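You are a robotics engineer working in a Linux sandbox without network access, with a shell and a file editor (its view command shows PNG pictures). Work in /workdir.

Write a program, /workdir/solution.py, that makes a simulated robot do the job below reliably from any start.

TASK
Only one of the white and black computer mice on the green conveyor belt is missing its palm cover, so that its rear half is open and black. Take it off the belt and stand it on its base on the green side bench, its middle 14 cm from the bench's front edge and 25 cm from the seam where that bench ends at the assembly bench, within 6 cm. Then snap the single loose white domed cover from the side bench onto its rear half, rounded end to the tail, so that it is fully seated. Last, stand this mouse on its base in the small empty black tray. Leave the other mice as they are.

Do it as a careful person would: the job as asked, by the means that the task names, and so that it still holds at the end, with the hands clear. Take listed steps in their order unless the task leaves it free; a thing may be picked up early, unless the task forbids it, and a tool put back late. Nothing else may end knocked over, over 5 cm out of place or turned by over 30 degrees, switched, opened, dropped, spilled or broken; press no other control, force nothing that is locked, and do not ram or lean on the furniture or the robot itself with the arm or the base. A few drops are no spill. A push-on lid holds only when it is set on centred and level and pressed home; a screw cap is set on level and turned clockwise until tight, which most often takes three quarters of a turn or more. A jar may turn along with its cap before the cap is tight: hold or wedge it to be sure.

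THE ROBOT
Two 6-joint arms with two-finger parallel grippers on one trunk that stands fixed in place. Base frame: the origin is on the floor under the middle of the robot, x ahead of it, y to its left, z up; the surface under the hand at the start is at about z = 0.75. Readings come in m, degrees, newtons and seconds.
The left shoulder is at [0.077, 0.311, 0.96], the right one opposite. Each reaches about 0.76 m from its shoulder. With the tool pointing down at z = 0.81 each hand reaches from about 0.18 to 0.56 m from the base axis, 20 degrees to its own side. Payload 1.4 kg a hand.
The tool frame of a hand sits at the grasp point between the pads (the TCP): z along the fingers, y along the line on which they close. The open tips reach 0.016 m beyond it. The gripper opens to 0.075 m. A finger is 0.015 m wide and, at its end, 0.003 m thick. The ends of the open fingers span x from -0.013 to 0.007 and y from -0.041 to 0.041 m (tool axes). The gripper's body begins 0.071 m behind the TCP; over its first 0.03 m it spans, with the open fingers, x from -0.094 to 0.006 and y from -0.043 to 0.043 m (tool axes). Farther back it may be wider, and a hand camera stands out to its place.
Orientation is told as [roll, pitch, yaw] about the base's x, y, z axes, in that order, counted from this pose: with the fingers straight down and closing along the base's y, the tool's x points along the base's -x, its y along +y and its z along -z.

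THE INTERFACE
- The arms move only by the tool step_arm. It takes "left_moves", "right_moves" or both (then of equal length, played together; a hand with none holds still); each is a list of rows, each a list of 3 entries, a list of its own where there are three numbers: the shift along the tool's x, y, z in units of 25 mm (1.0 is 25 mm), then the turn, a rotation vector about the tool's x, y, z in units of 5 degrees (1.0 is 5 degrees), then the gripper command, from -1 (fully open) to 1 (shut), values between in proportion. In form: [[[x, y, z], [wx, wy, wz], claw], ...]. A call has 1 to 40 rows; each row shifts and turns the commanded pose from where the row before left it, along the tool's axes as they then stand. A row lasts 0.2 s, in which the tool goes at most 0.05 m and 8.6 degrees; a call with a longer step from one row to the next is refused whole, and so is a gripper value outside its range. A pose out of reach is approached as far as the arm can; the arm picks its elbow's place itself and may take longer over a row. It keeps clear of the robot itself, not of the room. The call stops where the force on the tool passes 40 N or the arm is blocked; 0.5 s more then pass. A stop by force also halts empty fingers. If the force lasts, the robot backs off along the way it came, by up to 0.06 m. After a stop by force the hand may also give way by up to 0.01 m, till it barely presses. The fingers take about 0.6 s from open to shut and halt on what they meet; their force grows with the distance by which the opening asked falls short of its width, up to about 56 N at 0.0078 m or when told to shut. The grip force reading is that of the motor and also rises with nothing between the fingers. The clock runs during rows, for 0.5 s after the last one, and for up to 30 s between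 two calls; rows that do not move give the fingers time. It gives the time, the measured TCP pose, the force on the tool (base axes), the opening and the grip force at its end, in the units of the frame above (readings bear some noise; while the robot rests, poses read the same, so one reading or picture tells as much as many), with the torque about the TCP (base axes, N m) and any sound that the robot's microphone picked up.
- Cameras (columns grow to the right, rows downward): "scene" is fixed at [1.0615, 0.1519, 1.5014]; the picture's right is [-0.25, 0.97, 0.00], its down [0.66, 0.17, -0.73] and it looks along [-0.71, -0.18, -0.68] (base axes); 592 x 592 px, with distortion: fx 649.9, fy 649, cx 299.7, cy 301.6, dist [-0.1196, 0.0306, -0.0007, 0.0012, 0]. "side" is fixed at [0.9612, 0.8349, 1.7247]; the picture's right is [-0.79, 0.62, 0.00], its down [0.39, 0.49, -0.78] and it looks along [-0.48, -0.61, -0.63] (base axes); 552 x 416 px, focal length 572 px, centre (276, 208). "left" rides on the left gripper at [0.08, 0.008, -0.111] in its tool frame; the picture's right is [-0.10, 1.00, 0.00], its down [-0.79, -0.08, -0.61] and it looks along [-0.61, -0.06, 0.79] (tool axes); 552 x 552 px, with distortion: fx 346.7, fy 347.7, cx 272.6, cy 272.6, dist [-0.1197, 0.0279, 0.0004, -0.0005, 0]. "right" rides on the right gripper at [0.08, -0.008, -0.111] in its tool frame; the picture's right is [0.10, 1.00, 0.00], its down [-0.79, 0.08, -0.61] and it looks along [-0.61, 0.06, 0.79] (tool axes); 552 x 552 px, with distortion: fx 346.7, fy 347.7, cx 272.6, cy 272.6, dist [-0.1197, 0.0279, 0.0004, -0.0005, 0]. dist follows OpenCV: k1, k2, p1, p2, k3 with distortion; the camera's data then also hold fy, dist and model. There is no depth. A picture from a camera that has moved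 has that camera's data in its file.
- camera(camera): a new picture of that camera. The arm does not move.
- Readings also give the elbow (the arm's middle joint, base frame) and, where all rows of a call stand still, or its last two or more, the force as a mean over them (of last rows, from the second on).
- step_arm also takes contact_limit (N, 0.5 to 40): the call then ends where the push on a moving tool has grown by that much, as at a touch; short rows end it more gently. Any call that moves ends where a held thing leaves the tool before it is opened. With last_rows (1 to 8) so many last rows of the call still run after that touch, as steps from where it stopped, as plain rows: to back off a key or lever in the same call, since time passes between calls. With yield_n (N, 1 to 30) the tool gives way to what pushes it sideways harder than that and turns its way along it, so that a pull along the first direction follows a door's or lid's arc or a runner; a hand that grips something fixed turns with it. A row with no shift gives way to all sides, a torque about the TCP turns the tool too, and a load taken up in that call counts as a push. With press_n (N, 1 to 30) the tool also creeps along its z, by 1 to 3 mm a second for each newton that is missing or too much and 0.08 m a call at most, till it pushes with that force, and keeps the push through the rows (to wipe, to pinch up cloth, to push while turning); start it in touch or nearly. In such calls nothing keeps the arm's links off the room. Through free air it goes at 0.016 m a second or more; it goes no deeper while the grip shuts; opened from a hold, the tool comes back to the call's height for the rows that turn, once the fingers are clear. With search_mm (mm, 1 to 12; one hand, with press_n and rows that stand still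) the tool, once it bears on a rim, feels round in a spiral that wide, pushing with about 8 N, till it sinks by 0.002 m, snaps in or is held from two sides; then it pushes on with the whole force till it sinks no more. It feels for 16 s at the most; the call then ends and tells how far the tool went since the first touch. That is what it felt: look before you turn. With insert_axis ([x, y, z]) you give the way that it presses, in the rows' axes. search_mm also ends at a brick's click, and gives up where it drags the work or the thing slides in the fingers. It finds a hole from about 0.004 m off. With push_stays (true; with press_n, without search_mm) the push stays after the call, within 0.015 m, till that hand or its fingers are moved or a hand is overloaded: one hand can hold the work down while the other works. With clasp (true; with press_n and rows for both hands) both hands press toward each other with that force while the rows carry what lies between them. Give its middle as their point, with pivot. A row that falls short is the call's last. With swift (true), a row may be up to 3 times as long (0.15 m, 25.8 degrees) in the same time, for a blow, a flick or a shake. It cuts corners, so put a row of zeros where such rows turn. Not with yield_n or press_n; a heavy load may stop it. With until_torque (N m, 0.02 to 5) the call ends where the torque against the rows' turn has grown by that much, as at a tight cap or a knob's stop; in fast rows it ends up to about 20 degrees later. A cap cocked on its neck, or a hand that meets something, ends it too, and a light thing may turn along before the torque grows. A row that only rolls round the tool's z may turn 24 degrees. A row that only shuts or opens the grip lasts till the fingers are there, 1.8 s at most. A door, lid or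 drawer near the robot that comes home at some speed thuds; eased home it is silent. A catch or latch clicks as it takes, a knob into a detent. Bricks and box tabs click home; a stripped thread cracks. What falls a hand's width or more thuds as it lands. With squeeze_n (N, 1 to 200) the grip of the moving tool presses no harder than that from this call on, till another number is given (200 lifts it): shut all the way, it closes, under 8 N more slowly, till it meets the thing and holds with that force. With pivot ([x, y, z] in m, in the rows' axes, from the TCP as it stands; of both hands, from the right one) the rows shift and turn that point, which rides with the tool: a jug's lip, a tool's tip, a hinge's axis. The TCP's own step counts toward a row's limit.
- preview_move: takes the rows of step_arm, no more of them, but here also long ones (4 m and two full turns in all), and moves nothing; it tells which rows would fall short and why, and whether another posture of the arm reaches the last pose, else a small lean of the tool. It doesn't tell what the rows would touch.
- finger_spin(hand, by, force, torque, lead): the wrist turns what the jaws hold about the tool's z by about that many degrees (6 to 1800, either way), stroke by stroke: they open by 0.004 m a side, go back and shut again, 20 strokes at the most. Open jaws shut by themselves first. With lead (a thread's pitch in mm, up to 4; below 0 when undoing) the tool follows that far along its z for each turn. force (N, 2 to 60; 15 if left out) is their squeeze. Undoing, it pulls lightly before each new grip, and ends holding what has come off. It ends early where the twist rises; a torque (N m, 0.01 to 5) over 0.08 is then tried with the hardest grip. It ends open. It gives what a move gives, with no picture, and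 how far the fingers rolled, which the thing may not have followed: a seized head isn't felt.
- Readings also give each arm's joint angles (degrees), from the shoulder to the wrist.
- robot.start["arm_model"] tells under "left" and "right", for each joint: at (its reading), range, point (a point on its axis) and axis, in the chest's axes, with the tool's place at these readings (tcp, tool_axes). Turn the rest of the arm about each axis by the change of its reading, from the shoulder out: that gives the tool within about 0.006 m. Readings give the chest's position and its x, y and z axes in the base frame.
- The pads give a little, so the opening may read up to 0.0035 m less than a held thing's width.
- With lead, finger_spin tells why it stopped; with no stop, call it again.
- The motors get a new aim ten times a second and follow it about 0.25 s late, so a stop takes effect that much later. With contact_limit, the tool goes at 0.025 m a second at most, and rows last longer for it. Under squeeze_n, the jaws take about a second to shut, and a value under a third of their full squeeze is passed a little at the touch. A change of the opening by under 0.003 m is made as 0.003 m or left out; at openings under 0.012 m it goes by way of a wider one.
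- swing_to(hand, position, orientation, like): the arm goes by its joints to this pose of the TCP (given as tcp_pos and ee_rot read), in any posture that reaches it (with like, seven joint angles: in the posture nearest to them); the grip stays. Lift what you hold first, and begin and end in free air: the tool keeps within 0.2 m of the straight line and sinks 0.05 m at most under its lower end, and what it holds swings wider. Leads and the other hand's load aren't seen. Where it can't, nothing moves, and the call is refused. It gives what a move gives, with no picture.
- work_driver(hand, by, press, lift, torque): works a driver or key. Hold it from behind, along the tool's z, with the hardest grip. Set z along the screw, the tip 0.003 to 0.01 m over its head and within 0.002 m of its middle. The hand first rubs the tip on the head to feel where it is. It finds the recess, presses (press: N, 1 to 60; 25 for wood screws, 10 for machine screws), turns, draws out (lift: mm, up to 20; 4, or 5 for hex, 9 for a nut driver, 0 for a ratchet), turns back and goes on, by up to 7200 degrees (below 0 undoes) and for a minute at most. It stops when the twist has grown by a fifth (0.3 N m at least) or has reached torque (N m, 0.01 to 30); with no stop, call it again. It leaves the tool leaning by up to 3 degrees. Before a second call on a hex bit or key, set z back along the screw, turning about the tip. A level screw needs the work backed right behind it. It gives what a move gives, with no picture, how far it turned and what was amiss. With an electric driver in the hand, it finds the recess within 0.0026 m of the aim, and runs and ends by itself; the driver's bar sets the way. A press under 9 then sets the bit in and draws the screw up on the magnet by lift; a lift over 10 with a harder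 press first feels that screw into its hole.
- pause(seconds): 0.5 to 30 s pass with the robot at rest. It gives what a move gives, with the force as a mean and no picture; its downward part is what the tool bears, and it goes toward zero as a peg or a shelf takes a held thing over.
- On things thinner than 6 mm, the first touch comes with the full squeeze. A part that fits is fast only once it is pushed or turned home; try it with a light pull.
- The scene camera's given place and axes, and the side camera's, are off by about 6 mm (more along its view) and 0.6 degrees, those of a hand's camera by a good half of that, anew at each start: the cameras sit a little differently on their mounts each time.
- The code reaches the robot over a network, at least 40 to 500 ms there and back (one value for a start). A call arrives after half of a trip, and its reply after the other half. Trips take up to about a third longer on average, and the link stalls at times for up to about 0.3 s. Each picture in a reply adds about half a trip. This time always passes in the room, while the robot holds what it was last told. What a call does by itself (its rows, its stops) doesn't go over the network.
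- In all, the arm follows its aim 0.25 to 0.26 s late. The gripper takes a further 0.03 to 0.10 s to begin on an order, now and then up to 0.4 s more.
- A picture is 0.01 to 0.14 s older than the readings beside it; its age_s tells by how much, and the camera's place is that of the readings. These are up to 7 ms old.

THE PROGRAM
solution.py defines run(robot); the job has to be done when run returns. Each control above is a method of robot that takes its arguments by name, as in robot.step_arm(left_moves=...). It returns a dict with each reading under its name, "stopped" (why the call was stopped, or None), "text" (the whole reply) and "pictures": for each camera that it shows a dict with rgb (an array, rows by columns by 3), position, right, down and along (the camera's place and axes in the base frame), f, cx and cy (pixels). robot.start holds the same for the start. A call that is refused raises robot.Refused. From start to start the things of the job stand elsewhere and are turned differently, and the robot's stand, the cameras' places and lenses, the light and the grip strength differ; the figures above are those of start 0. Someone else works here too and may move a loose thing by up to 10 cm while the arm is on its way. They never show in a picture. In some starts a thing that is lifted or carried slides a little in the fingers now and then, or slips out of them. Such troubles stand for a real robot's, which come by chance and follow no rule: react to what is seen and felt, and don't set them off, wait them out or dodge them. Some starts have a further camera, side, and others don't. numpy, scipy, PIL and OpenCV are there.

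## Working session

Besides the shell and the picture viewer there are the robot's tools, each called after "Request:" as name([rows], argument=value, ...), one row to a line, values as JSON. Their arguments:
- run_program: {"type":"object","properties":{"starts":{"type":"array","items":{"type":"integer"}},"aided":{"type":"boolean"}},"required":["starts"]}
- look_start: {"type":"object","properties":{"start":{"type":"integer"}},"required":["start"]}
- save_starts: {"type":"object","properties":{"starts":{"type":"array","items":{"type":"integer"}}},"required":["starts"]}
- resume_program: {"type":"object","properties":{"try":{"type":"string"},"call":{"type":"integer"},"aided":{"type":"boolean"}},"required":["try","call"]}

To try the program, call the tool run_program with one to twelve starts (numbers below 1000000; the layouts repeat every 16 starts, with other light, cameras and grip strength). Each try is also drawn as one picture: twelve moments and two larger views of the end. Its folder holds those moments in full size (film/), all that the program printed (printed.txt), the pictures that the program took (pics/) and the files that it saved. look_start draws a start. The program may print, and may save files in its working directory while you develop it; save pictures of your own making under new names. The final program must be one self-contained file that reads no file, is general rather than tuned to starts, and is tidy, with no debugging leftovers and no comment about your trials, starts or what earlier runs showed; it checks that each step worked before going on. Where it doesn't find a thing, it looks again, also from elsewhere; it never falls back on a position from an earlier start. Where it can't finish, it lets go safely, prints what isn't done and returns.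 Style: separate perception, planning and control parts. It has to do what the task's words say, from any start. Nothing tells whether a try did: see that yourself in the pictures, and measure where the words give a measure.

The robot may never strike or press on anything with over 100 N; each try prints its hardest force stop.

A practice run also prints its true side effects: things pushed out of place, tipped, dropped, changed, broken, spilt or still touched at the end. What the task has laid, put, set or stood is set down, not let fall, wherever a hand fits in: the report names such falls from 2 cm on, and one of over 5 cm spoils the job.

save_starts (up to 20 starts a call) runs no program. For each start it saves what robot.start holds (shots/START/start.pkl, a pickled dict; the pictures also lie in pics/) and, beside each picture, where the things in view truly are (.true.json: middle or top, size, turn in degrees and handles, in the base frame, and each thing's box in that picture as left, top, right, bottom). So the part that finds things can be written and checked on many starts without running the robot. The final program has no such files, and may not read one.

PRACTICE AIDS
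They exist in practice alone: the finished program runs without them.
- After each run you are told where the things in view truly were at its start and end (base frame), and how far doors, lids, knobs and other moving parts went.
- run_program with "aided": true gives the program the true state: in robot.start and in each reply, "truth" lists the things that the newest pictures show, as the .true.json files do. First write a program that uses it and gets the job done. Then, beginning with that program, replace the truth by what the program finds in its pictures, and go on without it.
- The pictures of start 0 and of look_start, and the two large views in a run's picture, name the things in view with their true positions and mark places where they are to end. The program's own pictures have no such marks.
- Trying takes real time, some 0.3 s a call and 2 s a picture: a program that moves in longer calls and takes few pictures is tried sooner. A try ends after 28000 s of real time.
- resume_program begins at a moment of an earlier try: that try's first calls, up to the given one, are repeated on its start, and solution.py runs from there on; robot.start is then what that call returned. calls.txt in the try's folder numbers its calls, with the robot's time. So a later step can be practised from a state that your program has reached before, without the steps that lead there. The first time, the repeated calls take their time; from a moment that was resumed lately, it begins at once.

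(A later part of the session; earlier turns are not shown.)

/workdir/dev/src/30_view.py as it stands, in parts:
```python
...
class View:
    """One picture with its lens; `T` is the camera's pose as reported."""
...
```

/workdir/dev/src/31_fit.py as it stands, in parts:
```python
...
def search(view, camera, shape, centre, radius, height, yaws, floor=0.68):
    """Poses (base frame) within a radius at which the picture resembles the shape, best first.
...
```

```bash
cat /tmp/bash_jobs.1000/c3af549b5fdf/stdout | tail -30; cat /tmp/bash_jobs.1000/c3af549b5fdf/stderr | tail; cat /tmp/bash_jobs.1000/c3af549b5fdf/rc; ps aux | grep python | head; ls -la /workdir /workdir/dev /workdir/dev/src
```

```text
0 open [0.81, 0.69] e[13 -5] 0 s0.97 | whole [0.81, 0.8] | cover [0.92, 0.8, 0.79, 0.79] e[15 -4] -3 s0.96 | tray [0.88, 0.74] e[11 -3] -1 s0.55 65.8
1 open [0.88] e[ 1 -5] 0 s0.98 | whole [0.76, 0.75, 0.68] | cover [0.92, 0.83, 0.83, 0.79] e[ 4 -7] 0 s1.00 | tray [0.79] e[ 1 -6] 0 s0.71 80.8
2 open [0.81, 0.7, 0.69] e[-9  3] 0 s1.00 | whole [0.81, 0.81] | cover [0.94, 0.83, 0.81, 0.77] e[-10   2] 0 s1.00 | tray [0.76] e[-14   0] 0 s0.99 93.4
3 open [0.89, 0.69] e[-3 -5] 0 s0.98 | whole [0.85, 0.83] | cover [0.87, 0.81, 0.8, 0.76] e[ -1 -10] 2 s1.00 | tray [0.91] e[  1 -10] 0 s0.72 86.6
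4 open [0.88] e[ 5 -7] 0 s0.97 | whole [0.8] | cover [0.95, 0.8, 0.78, 0.77] e[ 7 -7] -2 s1.00 | tray [0.85] e[ 4 -8] 0 s0.80 68.2
5 open [0.87, 0.7] e[-5  8] 0 s0.89 | whole [0.86, 0.82] | cover [0.93, 0.78, 0.75, 0.74] e[-4  5] 0 s1.00 | tray [0.91] e[-3  6] 1 s0.67 82.8
6 open [0.85, 0.68] e[-6 -3] 0 s0.98 | whole [0.81, 0.8] | cover [0.94, 0.83, 0.82, 0.78] e[-7 -3] 0 s1.00 | tray [0.94] e[-7 -3] 0 s0.68 77.3
7 open [0.77, 0.69, 0.69] e[-3 -1] 0 s0.98 | whole [0.81, 0.8] | cover [0.94, 0.83, 0.8, 0.79] e[-1 -1] -4 s1.00 | tray [0.81] e[-1 -1] 0 s0.81 102.5
8 open [0.87, 0.69] e[1 8] 0 s0.96 | whole [0.81, 0.8, 0.69] | cover [0.94, 0.8, 0.76, 0.74] e[5 6] 0 s1.00 | tray [0.96, 0.69] e[4 7] 0 s0.57 92.7
9 open [0.86, 0.7] e[-13  13] -2 s0.81 | whole [0.83, 0.83] | cover [0.94, 0.81, 0.8, 0.79] e[-19  11] 0 s1.00 | tray [0.86] e[-23   5] 0 s1.00 109.0
10 open [0.88] e[-2  0] 0 s0.91 | whole [0.8, 0.77] | cover [0.81, 0.8, 0.79, 0.78] e[298 369] 0 s0.99 | tray [0.9, 0.69] e[-3  4] 0 s0.51 84.5
11 open [0.86, 0.7, 0.69] e[-19 -11] 0 s0.83 | whole [0.84, 0.84] | cover [0.94, 0.84, 0.82, 0.81] e[-22 -16] 0 s1.00 | tray [0.86] e[-23 -19] 0 s0.99 79.7
12 open [0.9] e[ -3 -16] 0 s1.00 | whole [0.76, 0.76] | cover [0.89, 0.82, 0.8, 0.77] e[  4 -20] 0 s1.00 | tray [0.93] e[  3 -20] 1 s0.72 114.4
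13 open [0.87, 0.7] e[ 4 -2] 0 s0.99 | whole [0.81, 0.8] | cover [0.93, 0.82, 0.81, 0.78] e[ 8 -3] -3 s1.00 | tray [0.91] e[ 6 -1] 0 s0.71 88.0
14 open [0.9] e[-2  4] 0 s0.97 | whole [0.82, 0.81] | cover [0.94, 0.81, 0.8, 0.76] e[5 4] 0 s1.00 | tray [0.94] e[2 5] 0 s0.70 101.4
15 open [0.85, 0.69, 0.68] e[ 6 -3] 0 s0.98 | whole [0.81, 0.81] | cover [0.94, 0.81, 0.8, 0.77] e[ 9 -3] 0 s1.00 | tray [0.96] e[ 4 -2] 0 s0.52 74.2
0
agent     1480  0.0  0.0   4320  2672 ?        S    17:45   0:00 grep python
/workdir:
total 32
drwxr-xr-x  7 agent agent 4096 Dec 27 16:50 .
drwxr-xr-x 22 root  root  4096 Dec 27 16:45 ..
drwxr-xr-x  3 agent agent 4096 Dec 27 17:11 dev
drwxr-xr-x  2 agent agent 4096 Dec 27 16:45 pics
drwxr-xr-x  5 agent agent 4096 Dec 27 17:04 runs
drwxr-xr-x 18 agent agent 4096 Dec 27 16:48 shots
-rw-r--r--  1 agent agent 3276 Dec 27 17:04 solution.py
drwxr-xr-x  3 agent agent 4096 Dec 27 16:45 start0

/workdir/dev:
total 31216
drwxr-xr-x 3 agent agent     4096 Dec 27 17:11 .
drwxr-xr-x 7 agent agent     4096 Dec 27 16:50 ..
-rw-r--r-- 1 agent agent      750 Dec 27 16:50 base0.py
-rw-r--r-- 1 agent agent      629 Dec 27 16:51 cam0.py
-rw-r--r-- 1 agent agent 26151397 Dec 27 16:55 f3.pkl
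-rw-r--r-- 1 agent agent     5650 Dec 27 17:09 fit2.py
-rw-r--r-- 1 agent agent     1413 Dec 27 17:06 fitfinger.py
-rw-r--r-- 1 agent agent     6970 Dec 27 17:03 fitmodel.py
-rw-r--r-- 1 agent agent     2890 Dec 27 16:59 hull.py
-rw-r--r-- 1 agent agent     2037 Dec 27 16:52 kin.py
-rw-r--r-- 1 agent agent     1287 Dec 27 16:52 kin0.py
-rw-r--r-- 1 agent agent     1008 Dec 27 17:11 lib.py
-rw-r--r-- 1 agent agent  2469436 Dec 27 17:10 m1.png
-rw-r--r-- 1 agent agent  2603380 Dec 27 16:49 m2.png
-rw-r--r-- 1 agent agent     1978 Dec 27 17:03 model1.pkl
-rw-r--r-- 1 agent agent     1463 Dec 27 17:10 model2.pkl
-rw-r--r-- 1 agent agent    22194 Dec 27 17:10 model3.pkl
-rw-r--r-- 1 agent agent      671 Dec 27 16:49 mont.py
-rw-r--r-- 1 agent agent   421279 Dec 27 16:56 p3.pkl
-rw-r--r-- 1 agent agent   202301 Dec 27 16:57 q3.pkl
-rw-r--r-- 1 agent agent     1429 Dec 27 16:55 sfm.py
-rw-r--r-- 1 agent agent     2325 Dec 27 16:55 sfm2.py
-rw-r--r-- 1 agent agent     3331 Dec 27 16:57 sfm3.py
drwxr-xr-x 2 agent agent     4096 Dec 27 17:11 src
-rw-r--r-- 1 agent agent      910 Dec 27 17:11 t.py

/workdir/dev/src:
total 36
drwxr-xr-x 2 agent agent 4096 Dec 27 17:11 .
drwxr-xr-x 3 agent agent 4096 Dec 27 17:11 ..
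-rw-r--r-- 1 agent agent 1629 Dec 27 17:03 10_geom.py
-rw-r--r-- 1 agent agent 5198 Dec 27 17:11 20_shapes.py
-rw-r--r-- 1 agent agent 6340 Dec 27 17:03 30_view.py
-rw-r--r-- 1 agent agent 6292 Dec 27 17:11 31_fit.py
```

```bash
cd /workdir/dev; cat src/10_geom.py src/20_shapes.py
```

```text
import time

import cv2
import numpy as np
from scipy.interpolate import PchipInterpolator
from scipy.spatial.transform import Rotation

MM = 0.001
UP = np.array([0.0, 0.0, 1.0])


# ======================================================================================
# Geometry: poses are 4 x 4 matrices, lengths are metres, angles are degrees
# ======================================================================================

def pose(position=(0, 0, 0), rotation=None):
    T = np.eye(4)
    T[:3, 3] = position
    if rotation is not None:
        T[:3, :3] = rotation
    return T


def turn(axes, angles):
    return Rotation.from_euler(axes, angles, degrees=True).as_matrix()


def rotvec(R):
    return Rotation.from_matrix(R[:3, :3]).as_rotvec(degrees=True)


def from_rotvec(v):
    return Rotation.from_rotvec(v, degrees=True).as_matrix()


def inv(T):
    return pose(-T[:3, :3].T @ T[:3, 3], T[:3, :3].T)


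def apply(T, points):
    return np.asarray(points) @ T[:3, :3].T + T[:3, 3]


def shifted(T, by):
    return pose(T[:3, 3] + by, T[:3, :3])


def unit(v):
    v = np.asarray(v, float)
    return v / np.maximum(np.linalg.norm(v, axis=-1, keepdims=True), 1e-12)


def wrap(angle):
    return (angle + 180.0) % 360.0 - 180.0


def yaw_of(T):
    return np.degrees(np.arctan2(T[1, 0], T[0, 0]))


def lean_of(T):
    return np.degrees(np.arccos(np.clip(T[2, 2], -1, 1)))


def flat_pose(x, y, z, yaw):
    return pose((x, y, z), turn("z", yaw))


def gap_between(A, B):
    """Distance and angle between two poses."""
    return np.linalg.norm(A[:3, 3] - B[:3, 3]), np.linalg.norm(rotvec(inv(A) @ B))


# ======================================================================================
# Shapes: each thing is a few convex parts. Tables are in millimetres. A thing's frame
# lies on the ground under its middle, with z up and y towards the mouse's tail.
# ======================================================================================

class Part:
    """A convex body.

    colour: the picture channel in which it stands out, or None if it only hides other parts;
    tone: how it looks from afar; behind: the parts that can hide its outline;
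    open_end: the slice of its points that is a cut, not a face; rimmed: that cut is a visible edge.
    """

    def __init__(self, points, colour=None, tone=None, behind=(), open_end=None, rimmed=False):
        grid = np.asarray(points, float) * MM
        self.points = grid.reshape(-1, 3)
        self.coarse = self.points[::5] if len(self.points) > 200 else self.points
        self.colour, self.tone, self.behind = colour, tone, behind
        self.open = np.zeros(len(self.points), bool)
        self.ring = self.inner = None
        if open_end is not None:
            index = np.arange(len(self.points)).reshape(grid.shape[:2])
            self.open[index[open_end]] = True
            if rimmed:
                self.ring, self.inner = index[open_end], index[1 if open_end == 0 else -2]


def loft(sections, rings=24, around=33):
    """A dome through sections of: y, half width, lower edge, top, squareness."""
    table = np.array(sections, float)
    k = np.arange(len(table))
    y, w, low, top, n = PchipInterpolator(k, table)(np.linspace(0, k[-1], rings)).T[:, :, None]
    angle = np.linspace(0, np.pi, around)
    c, s = np.cos(angle), np.sin(angle)
    r = (abs(c) ** n + abs(s) ** n) ** (-1 / n)
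    return np.stack([w * r * c, y + 0 * c, low + (top - low) * r * s], -1)


def mirrored(points):
    points = np.array(points, float)
    return np.stack([points, points * [-1, 1, 1]], 1)


def rounded_rectangle(half_x, half_y, radius, z):
    angle = np.radians(np.arange(0, 91, 30))
    corner = np.c_[half_x - radius + radius * np.cos(angle), half_y - radius + radius * np.sin(angle), z + 0 * angle]
    return np.concatenate([corner * [sx, sy, 1] for sx in (1, -1) for sy in (1, -1)])


MOUSE_FRONT = {
    "base": Part(mirrored([
        [12.1, -61.3, 13.6], [20.0, -59.6, 13.6], [26.3, -54.9, 12.4], [30.5, -30.0, 15.4], [32.7, -10.2, 16.0],
        [32.5, 21.8, 14.1], [32.2, 34.2, 11.7], [27.7, 46.1, 10.6], [20.8, 55.1, 9.3], [13.1, 60.8, 8.5],
        [5.0, 63.4, 8.1], [13.9, -60.6, 0.4], [19.2, -58.1, 0.9], [25.5, -52.1, 1.3], [27.5, -37.1, 1.6],
        [30.3, 11.2, 2.0], [32.6, 20.5, 3.9], [31.8, 32.8, 2.8], [27.0, 44.5, 2.5], [20.5, 54.4, 2.0],
        [12.2, 61.1, 2.0], [2.9, 63.9, 2.7]]), "dark", "dark", ("shell", "strip", "arch", "hump", "cover")),
    "shell": Part(loft([
        [-62.5, 10.2, 18.2, 19.2, 2.4], [-58.9, 20.6, 15.6, 20.0, 3.2], [-56.4, 23.5, 15.8, 21.3, 3.5],
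        [-50.0, 28.4, 17.4, 23.5, 3.2], [-24.4, 30.9, 22.4, 31.2, 3.0], [4.3, 31.0, 26.8, 37.2, 3.1]]),
        "white", "white", ("strip", "wheel"), -1, True),
    "slot": Part(mirrored([[4.5, -52.1, 21.9], [4.6, -41.9, 24.6]]), "slot", None, ("wheel",), -1),
    "speed": Part(mirrored([[1.1, -18.4, 33.0], [4.6, -14.0, 33.4], [4.4, -1.1, 36.2], [1.0, 1.7, 37.7]]),
                  "yellow", None, ("wheel",)),
    "strip": Part([[28, -56, 16], [26.4, -50, 22], [31, -47, 13], [32.5, -45, 21.5], [33.4, -19, 18.6],
                   [30, -33.5, 26], [33.5, 3.6, 22], [31, 4, 28]]),
    "wheel": Part(mirrored([[3, -46.5, 25], [3, -41.6, 31.7], [3, -34.7, 34.3], [3, -28.6, 33.4], [3, -24.6, 30.5]])),
    "arch": Part(loft([[4.2, 31.5, 16, 38, 3.0], [12.7, 32.5, 16, 39.8, 2.6]], 2, 13), None, "dark"),
}
HUMP = Part(mirrored([[24, 14, 16], [12, 13, 33], [12, 30, 30], [12, 44, 23], [22, 40, 13], [13, 50, 12], [9, 55, 15]]),
            None, "dark")
DOME = loft([[13.3, 33.2, 15.9, 39.5, 2.5], [21.8, 33.6, 14.7, 39.2, 2.6], [33.1, 32.9, 13.0, 37.6, 2.5],
             [46.8, 28.0, 11.0, 31.8, 2.5], [56.7, 19.9, 9.6, 24.1, 2.6], [61.5, 12.8, 8.9, 17.9, 2.7],
             [64.2, 5.0, 8.5, 13.3, 2.6]])
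SEAT = pose(np.array([0, 38.0, 12.3]) * MM, turn("x", -8.4))    # the seated cover in the mouse's frame

OPEN_MOUSE = dict(MOUSE_FRONT, hump=HUMP)
WHOLE_MOUSE = dict(MOUSE_FRONT, cover=Part(DOME, "white", "white", ("shell", "arch"), 0, True))
COVER = {"cover": Part(apply(inv(SEAT), DOME * MM) / MM, "white", "white", (), 0, True)}
TRAY = {"tray": Part(np.r_[rounded_rectangle(70, 80, 7, 20), rounded_rectangle(65, 75, 5, 0)], "dark", "dark")}

FINGER_TIP = [[[6, 0, 16], [6, 2.7, 16], [-4.8, 0, 16], [-4.8, 2.7, 16]],
              [[6.4, 0, -12], [6.4, 7.4, -12], [-28, 0, -12], [-28, 3, -12]]]
FINGER_ROOT = [[6.5, 0, -20], [6.5, 11, -20], [-35, 0, -20], [7, 0, -68], [7, 30, -68], [7, 21, -42],
               [-80, 0, -68], [-80, 20, -68]]
PALM = [[x, y, z] for x in (-94, 7) for y in (-60, 60) for z in (-66, -80)]


def fingers(points, gap):
    """Both fingers' points in the tool frame (mm) at this opening."""
    one = np.array(points, float) + [0, gap / MM / 2, 0]
    return one, one * [1, -1, 1]
```

```bash
cd /workdir/dev; cat src/30_view.py src/31_fit.py lib.py t.py mont.py
```

```text
# ======================================================================================
# Perception: pictures, and the fit of a shape's edges to them
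# ======================================================================================

class View:
    """One picture with its lens; `T` is the camera's pose as reported."""

    def __init__(self, picture):
        self.rgb = np.asarray(picture["rgb"], np.float32)
        axes = np.array([picture["right"], picture["down"], picture["along"]], float).T
        self.T = pose(picture["position"], Rotation.from_matrix(axes).as_matrix())
        self.focal = np.array([picture["f"], picture.get("fy") or picture["f"]], float)
        self.centre = np.array([picture["cx"], picture["cy"]], float)
        dist = picture.get("dist")
        self.dist = np.zeros(5) if dist is None else np.array(dist, float)
        self.size = np.array(self.rgb.shape[1::-1])
        self.hidden = np.zeros(self.rgb.shape[:2], np.uint8)
        r, g, b = cv2.split(cv2.GaussianBlur(self.rgb, (0, 0), 0.6))
        self.channels = {
            "white": np.minimum(r, b),
            "yellow": np.minimum(r, g) - b,
            "dark": -20 * np.sqrt(np.maximum(g - 0.8 * r, 0) + 4),
            "slot": -np.minimum(r, b),
        }

    def pixels(self, Q):
        """Pixels of points given in the camera's frame."""
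        n = Q[..., :2] / np.maximum(Q[..., 2:], 0.01)
        x, y = n[..., 0], n[..., 1]
        r2 = np.minimum(x * x + y * y, 2.0)
        k1, k2, p1, p2, k3 = self.dist
        s = 1 + r2 * (k1 + r2 * (k2 + r2 * k3))
        d = np.stack([x * s + 2 * p1 * x * y + p2 * (r2 + 2 * x * x),
                      y * s + p1 * (r2 + 2 * y * y) + 2 * p2 * x * y], -1)
        return d * self.focal + self.centre

    def rays(self, uv):
        """Directions, in the camera's frame, of the given pixels."""
        K = np.array([[self.focal[0], 0, self.centre[0]], [0, self.focal[1], self.centre[1]], [0, 0, 1]])
        n = cv2.undistortPoints(np.asarray(uv, float).reshape(-1, 1, 2), K, self.dist)[:, 0]
        return np.c_[n, np.ones(len(n))]

    def shows(self, uv, hidden=None):
        """Which pixels lie in the picture and are not hidden."""
        hidden = self.hidden if hidden is None else hidden
        ij = np.clip(np.round(uv), 0, self.size - 1).astype(int)
        return ((uv > 2) & (uv < self.size - 3)).all(-1) & (hidden[ij[..., 1], ij[..., 0]] == 0)

    def silhouette(self, Q, margin, mask=None):
        """Mask of the convex body with the points Q (camera's frame), grown by a margin in pixels."""
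        mask = np.zeros_like(self.hidden) if mask is None else mask
        hull = cv2.convexHull(np.round(np.clip(self.pixels(Q), -3000, 3000)).astype(np.int32))
        cv2.fillConvexPoly(mask, hull, 1)
        if margin:
            cv2.polylines(mask, [hull], True, 1, 2 * int(margin))
        return mask


def sample(image, uv):
    uv = np.asarray(uv, np.float32)
    return cv2.remap(image, uv[..., 0], uv[..., 1], cv2.INTER_LINEAR, borderMode=cv2.BORDER_REPLICATE)


def outline(view, part, T, spacing):
    """Points on a part's visible edges, each as two indices and a blend, with outward normals."""
    Q = apply(T, part.points)
    uv = view.pixels(Q)
    a = cv2.convexHull(uv.astype(np.float32), returnPoints=False)[:, 0]
    b = np.roll(a, -1)
    normal = unit((uv[b] - uv[a]) @ [[0, -1], [1, 0]])
    normal *= np.sign(np.sum(normal * (uv[a] - uv.mean(0)), 1))[:, None]
    keep = ~(part.open[a] & part.open[b])
    a, b, normal = a[keep], b[keep], normal[keep]
    if part.ring is not None:
        i, j, inner = part.ring[:-1], part.ring[1:], part.inner[:-1]
        surface = unit(np.cross(Q[j] - Q[i], Q[inner] - Q[i]))
        surface *= np.sign(np.sum(surface * (Q[i] - Q.mean(0)), 1))[:, None]
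        facing = np.sum(surface * unit(Q[i]), 1) < -0.12
        across = unit((uv[j] - uv[i]) @ [[0, -1], [1, 0]])
        across *= np.sign(np.sum(across * (uv[i] - uv[inner]), 1))[:, None]
        a, b, normal = np.r_[a, i[facing]], np.r_[b, j[facing]], np.r_[normal, across[facing]]
    length = np.minimum(np.linalg.norm(uv[b] - uv[a], axis=1), 600)
    ends = np.cumsum(length)
    along = np.arange(spacing / 2, ends[-1] if len(ends) else 0, spacing)
    k = np.searchsorted(ends, along)
    return a[k], b[k], 1 - (ends[k] - along) / length[k], normal[k]


def find_edges(view, shape, T, reach, spacing=3.0):
    """Searches the picture across each edge of a shape whose pose in the camera's frame is T.

    Returns one record for each part: where its edge points are, and where they were found.
    """
    steps = np.arange(-reach - 1.5, reach + 1.51, 0.5)
    records = []
    for name, part in shape.items():
        if part.colour is None:
            continue
        a, b, t, normal = outline(view, part, T, spacing)
        points = part.points[a] + t[:, None] * (part.points[b] - part.points[a])
        uv = view.pixels(apply(T, points))
        hidden = view.hidden.copy()
        for other in part.behind:
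            if other in shape:
                view.silhouette(apply(T, shape[other].points), 2, hidden)
        keep = view.shows(uv, hidden)
        if not keep.any():
            continue
        a, b, t, normal, points, uv = (v[keep] for v in (a, b, t, normal, points, uv))
        line = uv[:, None] + steps[None, :, None] * normal[:, None]
        side = normal[:, None, ::-1] * [1.0, -1.0]
        profile = sum(sample(view.channels[part.colour], line + s * side) for s in (-1, 0, 1)) / 3
        fall = profile[:, :-4] - profile[:, 4:]
        offsets = steps[2:-2]
        peak = (fall[:, 1:-1] >= fall[:, :-2]) & (fall[:, 1:-1] > fall[:, 2:])
        merit = np.sqrt(np.maximum(fall[:, 1:-1], 0)) * peak * np.exp(-0.5 * (offsets[1:-1] / reach) ** 2)
        k = merit.argmax(1) + 1
        rows = np.arange(len(k))
        before, top, after = fall[rows, k - 1], fall[rows, k], fall[rows, k + 1]
        offset = offsets[k] + 0.25 * (before - after) / np.minimum(before - 2 * top + after, -1e-6)
        strength = np.clip((top - 6) / 24, 0, 1) * (merit.max(1) > 0)
        offset = np.where(strength > 0, offset, 0)
        records.append(dict(name=name, a=a, b=b, t=t, points=points, normal=normal,
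                            found=uv + offset[:, None] * normal, strength=strength))
    return records


class Fit:
    """A thing's pose T in the camera's frame, and how well the picture bears it out."""

    def __init__(self, T, support, count):
        self.T, self.support, self.count = T, support, count

    def good(self, support=0.7):
        return self.count >= 25 and self.support >= support


def nudge(d):
    return pose(d[3:] * MM, from_rotvec(d[:3]))


def fit_shape(view, shape, T0, doubt, reaches=(9, 7, 5, 4, 3, 2, 2), spacing=3.0):
    """Moves a shape from T0 until its edges lie on the picture's.

    doubt: how far T0 may be off, about (degrees) and along (mm) the thing's axes.
    """
    d, prior = np.zeros(6), 1 / np.array(doubt, float) ** 2
    miss = strength = np.zeros(0)
    for reach in reaches:
        records = find_edges(view, shape, T0 @ nudge(d), reach, spacing)
        if not records:
            return Fit(T0, 0.0, 0)
        points, normal, found, strength = (np.concatenate([r[key] for r in records])
                                           for key in ("points", "normal", "found", "strength"))

        def misses(step):
            return np.sum((view.pixels(apply(T0 @ nudge(step), points)) - found) * normal, 1)

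        miss = misses(d)
        J = np.stack([(misses(d + 0.01 * e) - miss) / 0.01 for e in np.eye(6)], 1)
        for width in (reach / 2, reach / 3, reach / 4):
            w = strength / (1 + (miss / max(width, 0.5)) ** 2)
            step = -np.linalg.solve(J.T @ (J * w[:, None]) + np.diag(prior), J.T @ (w * miss) + prior * d)
            d, miss = d + step, miss + J @ step
    return Fit(T0 @ nudge(d), float(np.mean((strength > 0.1) & (abs(miss) < 1.0))), len(miss))


# ======================================================================================
# Perception: searching a picture for a thing that rests on the table
# ======================================================================================

def ramp(value, low, high):
    return np.clip((value - low) / (high - low), 0, 1)


def tone_map(view, scale):
    """How white, how dark and how green each pixel of the shrunk picture is; 0.4 where hidden."""
    size = tuple(np.round(view.size * scale).astype(int))
    r, g, b = cv2.split(cv2.GaussianBlur(view.rgb, (0, 0), 0.8))
    green = ramp((g - r) / (g + r + 15), 0.08, 0.19)
    bright = ramp(r, 85, 135)
    tones = np.dstack([(1 - green) * bright, (1 - green) * (1 - bright), green])
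    tones[view.hidden > 0] = 0.4
    return cv2.resize(tones, size, interpolation=cv2.INTER_AREA)


def template(view, shape, T, scale):
    """Weights that score a shape at T against a tone map, and the pixel of their corner."""
    parts = [(name, apply(T, p.coarse), p.tone) for name, p in shape.items() if p.tone]
    parts.sort(key=lambda part: (part[0] != "base", -np.linalg.norm(part[1].mean(0))))
    hulls = [(view.pixels(Q) + 0.5) * scale - 0.5 for _, Q, _ in parts]
    every = np.concatenate(hulls)
    corner = np.floor(every.min(0)).astype(int) - 5
    width, height = np.ceil(every.max(0)).astype(int) + 6 - corner
    if max(width, height) > 250:
        return None, corner
    label = np.zeros((height, width), np.uint8)
    for k, hull in enumerate(hulls):
        cv2.fillConvexPoly(label, cv2.convexHull(np.round((hull - corner) * 8).astype(np.int32)), k + 1, 8, 3)
    weights = np.zeros((height, width, 3), np.float32)
    regions = [(2, (cv2.dilate(label, np.ones((7, 7))) > 0) & (label == 0))]
    dark = np.isin(label, [k + 1 for k, part in enumerate(parts) if part[2] == "dark"])
    regions += [(0, label == k + 1) for k, part in enumerate(parts) if part[2] == "white"] + [(1, dark)]
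    regions = [(tone, region) for tone, region in regions if region.any()]
    for tone, region in regions:
        weights[region, tone] = 1 / (region.sum() * len(regions))
    return weights, corner


def search(view, camera, shape, centre, radius, height, yaws, floor=0.68):
    """Poses (base frame) within a radius at which the picture resembles the shape, best first.

    camera: the camera's pose in the base frame; height: that of the table.
    """
    centre = np.array([centre[0], centre[1], height])
    distance = np.linalg.norm(centre - camera[:3, 3])
    scale = min(1.0, distance / view.focal[0] / (2.6 * MM))
    pad = 260
    tones = cv2.copyMakeBorder(tone_map(view, scale), pad, pad, pad, pad, cv2.BORDER_CONSTANT, value=(0.4, 0.4, 0.4))
    needed = 0 if any(p.tone == "white" for p in shape.values()) else 1
    cell = float(np.clip(0.15 * distance, 0.05, 0.12))
    steps = cell * np.arange(-np.round(radius / cell), np.round(radius / cell) + 1)
    to_camera, hits = inv(camera), []
    for spot in (centre + [dx, dy, 0] for dx in steps for dy in steps if np.hypot(dx, dy) < radius + cell):
        Q = apply(to_camera, spot)
        uv = view.pixels(Q)
        if Q[2] < 0.06 or (uv < -20).any() or (uv > view.size + 20).any():
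            continue
        per_metre = view.focal[0] * scale / Q[2]
        slide, near = min(int(0.7 * cell * per_metre) + 1, 60), min(int((0.7 * cell + 0.04) * per_metre), 200)
        u, v = np.round(uv * scale).astype(int) + pad
        if (tones[v - near:v + near, u - near:u + near, needed] > 0.6).sum() < 15:
            continue
        for yaw in yaws:
            weights, corner = template(view, shape, to_camera @ flat_pose(*spot, yaw), scale)
            if weights is None:
                continue
            u, v = corner + pad - slide
            window = tones[max(v, 0):v + weights.shape[0] + 2 * slide, max(u, 0):u + weights.shape[1] + 2 * slide]
            if window.shape[:2] != (weights.shape[0] + 2 * slide, weights.shape[1] + 2 * slide):
                continue
            _, score, _, at = cv2.minMaxLoc(cv2.matchTemplate(window, weights, cv2.TM_CCORR))
            ray = camera[:3, :3] @ view.rays(uv + (np.array(at) - slide) / scale)[0]
            if score > floor and ray[2] < -0.05:
                place = camera[:3, 3] + ray * (height - camera[2, 3]) / ray[2]
                if np.linalg.norm(place - centre) < radius:
                    hits.append((score, flat_pose(*place, yaw)))
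    best = []
    for score, T in sorted(hits, key=lambda hit: -hit[0]):
        if all(np.linalg.norm(T[:3, 3] - other[:3, 3]) > 0.045 for _, other in best):
            best.append((score, T))
    return best


import glob,pickle,json,sys
for f in sorted(glob.glob('/workdir/dev/src/[0-8]*.py')): exec(compile(open(f).read(),f,'exec'))
from mont import mont
np.set_printoptions(precision=2,suppress=True,linewidth=200)
def draw(view,shape,T,z=3,crop=110,im=None):
    c=view.pixels(apply(T,np.concatenate([p.points[[0,-1]] for p in shape.values()])).mean(0)*0+apply(T,[0,0,.015]))
    o=np.clip(c.astype(int)-crop,0,view.size-2*crop)
    if im is None:
        im=(255*(view.rgb[o[1]:o[1]+2*crop,o[0]:o[0]+2*crop,::-1]/255)**.7).astype(np.uint8); im=cv2.resize(im,None,fx=z,fy=z,interpolation=cv2.INTER_CUBIC)
    for r in find_edges(view,shape,T,3):
        for p,s in zip((view.pixels(apply(T,r['points']))-o+.5)*z-.5,r['strength']): cv2.circle(im,(int(round(p[0])),int(round(p[1]))),1,(0,0,255) if s>0 else (255,0,255),-1)
    return im
def truth(s):
    out={}
    for f in glob.glob(f'/workdir/shots/{s}/pics/*.true.json'):
        for t in json.load(open(f))['things']: out.setdefault(t['name'],t)
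    return out
from lib import *
for s in range(16):
    S=pickle.load(open(f'../shots/{s}/start.pkl','rb')); v=View(S['pictures']['scene']); T=truth(s); out=[]; t0=time.time()
    for name,shape,yaws,key in (('open',OPEN_MOUSE,range(0,360,15),'loose-covered mouse'),('whole',WHOLE_MOUSE,range(0,360,15),None),('cover',COVER,range(0,360,30),'white palm cover'),('tray',TRAY,range(0,180,15),'black tray')):
        H=search(v,v.T,shape,(.45,0.05),.62,.75,yaws)
        o=name+' '+str([round(h[0],2) for h in H[:4]])
        if key and H:
            f=fit_shape(v,shape,inv(v.T)@H[0][1],(.01,.01,15,10,10,.01),(4,3,2,2),1.5); W=v.T@f.T; c=T[key].get('centre',T[key].get('top'))
            o+=' e%s %d s%.2f'%(np.round((W[:2,3]-c[:2])*1000).astype(int),wrap((yaw_of(W)-T[key]['yaw'])*2)/2 if name=='tray' else wrap(yaw_of(W)-T[key]['yaw']),f.support)
        out.append(o)
    print(s,' | '.join(out),round(time.time()-t0,1))
import sys,cv2,numpy as np
def mont(files,out,cols=4,size=None,labels=None):
    ims=[cv2.imread(f) if isinstance(f,str) else f for f in files]
    if size: ims=[cv2.resize(i,(size,int(i.shape[0]*size/i.shape[1])),interpolation=cv2.INTER_AREA if size<i.shape[1] else cv2.INTER_CUBIC) for i in ims]
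    h=max(i.shape[0] for i in ims); w=max(i.shape[1] for i in ims)
    rows=(len(ims)+cols-1)//cols
    M=np.zeros((rows*h,cols*w,3),np.uint8)
    for k,i in enumerate(ims):
        i=i.copy()
        if labels: cv2.putText(i,str(labels[k]),(5,18),0,0.6,(0,255,255),2)
        M[(k//cols)*h:(k//cols)*h+i.shape[0],(k%cols)*w:(k%cols)*w+i.shape[1]]=i
    cv2.imwrite(out,M)
```

```bash
cd /workdir/dev; export OMP_NUM_THREADS=1 OPENBLAS_NUM_THREADS=1; cat > t2.py <<'E'
from lib import *
import cProfile,pstats
S=pickle.load(open(f'../shots/0/start.pkl','rb')); v=View(S['pictures']['scene'])
pr=cProfile.Profile(); pr.enable()
H=search(v,v.T,OPEN_MOUSE,(.45,0.05),.62,.75,range(0,360,15))
pr.disable(); pstats.Stats(pr).sort_stats('tottime').print_stats(8)
E
timeout 200 python t2.py; cat ../solution.py; python -c "
import cv2; print(cv2.__version__, cv2.getNumThreads())"; which python python3
```

```text
         461820 function calls in 25.435 seconds

   Ordered by: internal time
   List reduced from 113 to 8 due to restriction <8>

   ncalls  tottime  percall  cumtime  percall filename:lineno(function)
     1632   22.755    0.014   22.755    0.014 {matchTemplate}
     6637    0.384    0.000    0.474    0.000 /workdir/dev/src/30_view.py:26(pixels)
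     1632    0.336    0.000    1.687    0.001 /workdir/dev/src/31_fit.py:60(template)
        1    0.232    0.232   25.435   25.435 /workdir/dev/src/31_fit.py:83(search)
    23126    0.140    0.000    0.140    0.000 {method 'reduce' of 'numpy.ufunc' objects}
     1641    0.134    0.000    0.167    0.000 /workdir/dev/src/10_geom.py:24(turn)


import numpy as np, pickle, time
from scipy.spatial.transform import Rotation as Rot
R0=np.diag([-1.,1,-1])
def pose(r,h): return np.array(r[h+'_tcp_pos']), Rot.from_euler('xyz',r[h+'_ee_rot'],degrees=True).as_matrix()@R0
def eul(R): return Rot.from_matrix(R@R0).as_euler('xyz',degrees=True)
def Rof(yaw,tilt=0,roll=0): return Rot.from_euler('xyz',[roll,-tilt,yaw],degrees=True).as_matrix()@R0
def rows(p,R,p1,R1,g,step=0.03,ang=7):
    rv=Rot.from_matrix(R.T@R1).as_rotvec()
    n=int(max(1,np.ceil(np.linalg.norm(p1-p)/step),np.ceil(np.degrees(np.linalg.norm(rv))/ang)))
    out=[];Rc=R.copy()
    for i in range(n):
        out.append([list(Rc.T@(p1-p)/n/0.025),list(np.degrees(rv)/n/5),g]); Rc=Rc@Rot.from_rotvec(rv/n).as_matrix()
    return out
class Chain:
    def __init__(s,start,h):
        m=start['arm_model'][h]; c=np.array(start['chest position'])
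        keep=[i for i,r in enumerate(m['range']) if r[0]<r[1]]
        s.keep=keep
        s.at=np.radians(np.array(m['at'])[keep]); s.lim=np.radians(np.array(m['range'])[keep])
        s.pt=np.array(m['point'])[keep]+c; s.ax=np.array(m['axis'])[keep]; s.ax/=np.linalg.norm(s.ax,axis=1)[:,None]
        s.p=np.array(m['tcp'])+c; s.R=Rot.from_matrix(np.array(m['tool_axes']).T).as_matrix()
    def fk(s,q,full=False):
        R=np.eye(3);t=np.zeros(3);A=[];P=[]
        for a,p,d in zip(s.ax,s.pt,q-s.at):
            A.append(R@a);P.append(R@p+t)
            Ri=Rot.from_rotvec(a*d).as_matrix(); t=t+R@(p-Ri@p); R=R@Ri
        if full: return R@s.p+t,R@s.R,np.array(A),np.array(P)
        return R@s.p+t,R@s.R
    def ik(s,p,R,q=None):
        q=s.at.copy() if q is None else q.copy()
        for i in range(60):
            pp,RR,A,P=s.fk(q,True)
            e=np.r_[p-pp,0.2*Rot.from_matrix(R@RR.T).as_rotvec()]
            if np.linalg.norm(e)<1e-5: return q
            J=np.r_[np.cross(A,pp-P).T,0.2*A.T]
            d=np.linalg.solve(J.T@J+1e-5*np.eye(6),J.T@e); d*=min(1,0.4/np.abs(d).max())
            q=np.clip(q+d,s.lim[:,0]+.03,s.lim[:,1]-.03)
        return None
def run(robot):
    S=robot.start; log=[S]
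    def shot(h,tag):
        r=robot.pause(seconds=0.5); c=robot.camera(camera=h)['pictures'][h]
        r['hand']=h; r['cam']=c; r['tag']=tag; log.append(r)
    def grip(h,g): return robot.step_arm(**{h+'_moves':[[[0,0,0],[0,0,0],g]]*3})
    robot.swing_to(hand='left',position=[0.38,0.12,0.86],orientation=[0,0,0])
    for g in [-1,-.75,-.5,0,1,-1]:
        grip('left',g); shot('left','own')
    robot.swing_to(hand='left',position=[0.38,0.12,0.80],orientation=[0,0,0])
    robot.swing_to(hand='right',position=[0.39,-0.06,0.86],orientation=list(eul(Rof(90,42))))
    for y in [0,-45,-90,60]:
        robot.swing_to(hand='left',position=[0.38,0.12,0.80],orientation=[0,0,y]); shot('right','other')
    robot.swing_to(hand='right',position=[0.3,-0.2,0.9],orientation=[0,0,0])
    r=robot.swing_to(hand='left',position=[0.35,0.1,0.83],orientation=[0,0,0])
    p,R=np.array([0.35,0.1,0.83]),Rof(0); steps=[]
    for ax in range(3):
        for s in [1]*7+[-1]*12+[1]*5:
            d=np.zeros(3);d[ax]=s*0.0015
            r=robot.step_arm(left_moves=rows(p,R,p+d,R,-1)); p=p+d; r['cmd']=(p,R); steps.append(r)
    pickle.dump(log,open('log.pkl','wb')); pickle.dump(steps,open('steps.pkl','wb'))
4.12.0 2
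/bin/python
/bin/python3
```

View /workdir/start0/pics/000_scene.png

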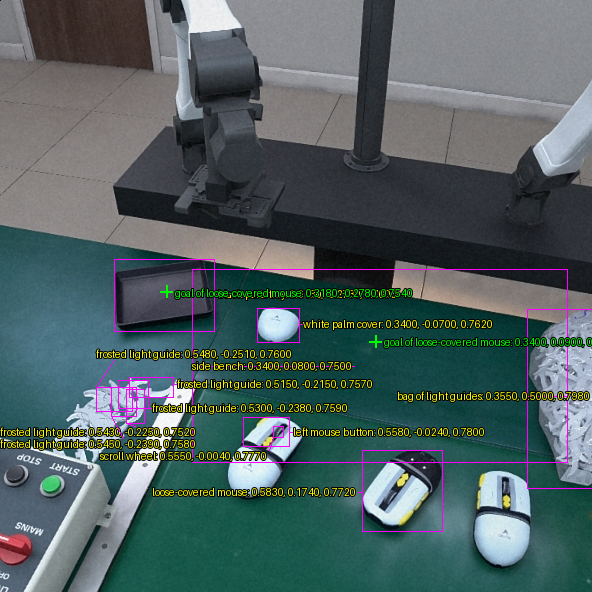

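```bash
cd /workdir/dev; export OMP_NUM_THREADS=1 OPENBLAS_NUM_THREADS=1; cat > t3.py <<'E'
import cv2,numpy as np,time,scipy.fft as F
W=np.random.rand(90,90,3).astype('f4'); w=np.random.rand(55,55,3).astype('f4')
def tm(f,n=100):
    t=time.time()
    for i in range(n): f()
    return (time.time()-t)/n*1000
print(tm(lambda:cv2.matchTemplate(W,w,cv2.TM_CCORR)))
print(tm(lambda:sum(cv2.matchTemplate(W[...,k].copy(),w[...,k].copy(),cv2.TM_CCORR) for k in range(3))))
def g():
    s=[F.next_fast_len(90,True)]*2
    return F.irfft2((F.rfft2(W,s,(0,1))*F.rfft2(w,s,(0,1)).conj()).sum(2),s)
print(tm(g))
cv2.setNumThreads(1)
print(tm(lambda:cv2.matchTemplate(W,w,cv2.TM_CCORR)))
E
python t3.py; python - <<'E'
import pickle
S=pickle.load(open('/workdir/shots/0/start.pkl','rb'))
print([k for k in S]); 
import json
print(json.dumps(S['arm_model']))
E
```

```text
12.14019775390625
11.07222318649292
0.4155755043029785
10.40269136428833
['stopped', 'text', 't', 'left_tcp_pos', 'left_ee_rot', 'left_wrist_force', 'left_torque', 'left_finger_gap', 'left_grip_force', 'left_joint angles', 'left_elbow', 'right_tcp_pos', 'right_ee_rot', 'right_wrist_force', 'right_torque', 'right_finger_gap', 'right_grip_force', 'right_joint angles', 'right_elbow', 'chest position', 'chest axes', 'pictures', 'arm_model']
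{"left": {"at": [-32.74, 24.59, 0.0, 81.06, 73.8, 90.5, -32.66], "range": [[-148.0, 173.0], [-88.0, 118.0], [0.0, 0.0], [2.0, 175.0], [-88.0, 88.0], [2.0, 178.0], [-118.0, 118.0]], "point": [[0.06, 0.3, -0.0409], [0.0768, 0.3108, 0.0], [0.0768, 0.3108, 0.0], [0.1692, 0.3702, 0.2401], [0.3813, 0.5065, 0.2317], [0.4151, 0.5283, 0.1581], [0.382, 0.5074, 0.1224]], "axis": [[0.0, 0.0, -1.0], [-0.5408, 0.8411, 0.0], [0.0, 0.0, 0.0], [-0.5408, 0.8411, 0.0], [-0.5408, 0.8411, 0.0], [0.8411, 0.5408, 0.0096], [-0.0034, -0.0125, 0.9999]], "slides": [false, false, false, false, false, false, false], "tcp": [0.3384, 0.509, -0.0087], "tool_axes": [[-1.0, -0.0014, -0.0034], [-0.0015, 0.9999, 0.0125], [0.0034, 0.0125, -0.9999]]}, "right": {"at": [30.95, 15.39, 0.0, 93.96, 70.41, 89.5, 30.72], "range": [[-148.0, 173.0], [-88.0, 118.0], [0.0, 0.0], [2.0, 175.0], [-88.0, 88.0], [2.0, 178.0], [-118.0, 118.0]], "point": [[0.06, -0.3, -0.0409], [0.0771, -0.2897, 0.0], [0.0771, -0.2897, 0.0], [0.1372, -0.2537, 0.2545], [0.3525, -0.1245, 0.23], [0.3867, -0.1041, 0.1562], [0.3527, -0.1241, 0.1207]], "axis": [[0.0, 0.0, 1.0], [-0.5144, 0.8576, 0.0], [0.0, 0.0, 0.0], [-0.5144, 0.8576, 0.0], [-0.5144, 0.8576, 0.0], [-0.8576, -0.5144, -0.0042], [-0.0009, 0.0097, -1.0]], "slides": [false, false, false, false, false, false, false], "tcp": [0.3086, -0.123, -0.0103], "tool_axes": [[-1.0, -0.0042, 0.0008], [-0.0042, 0.9999, 0.0097], [-0.0009, 0.0097, -1.0]]}}
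```

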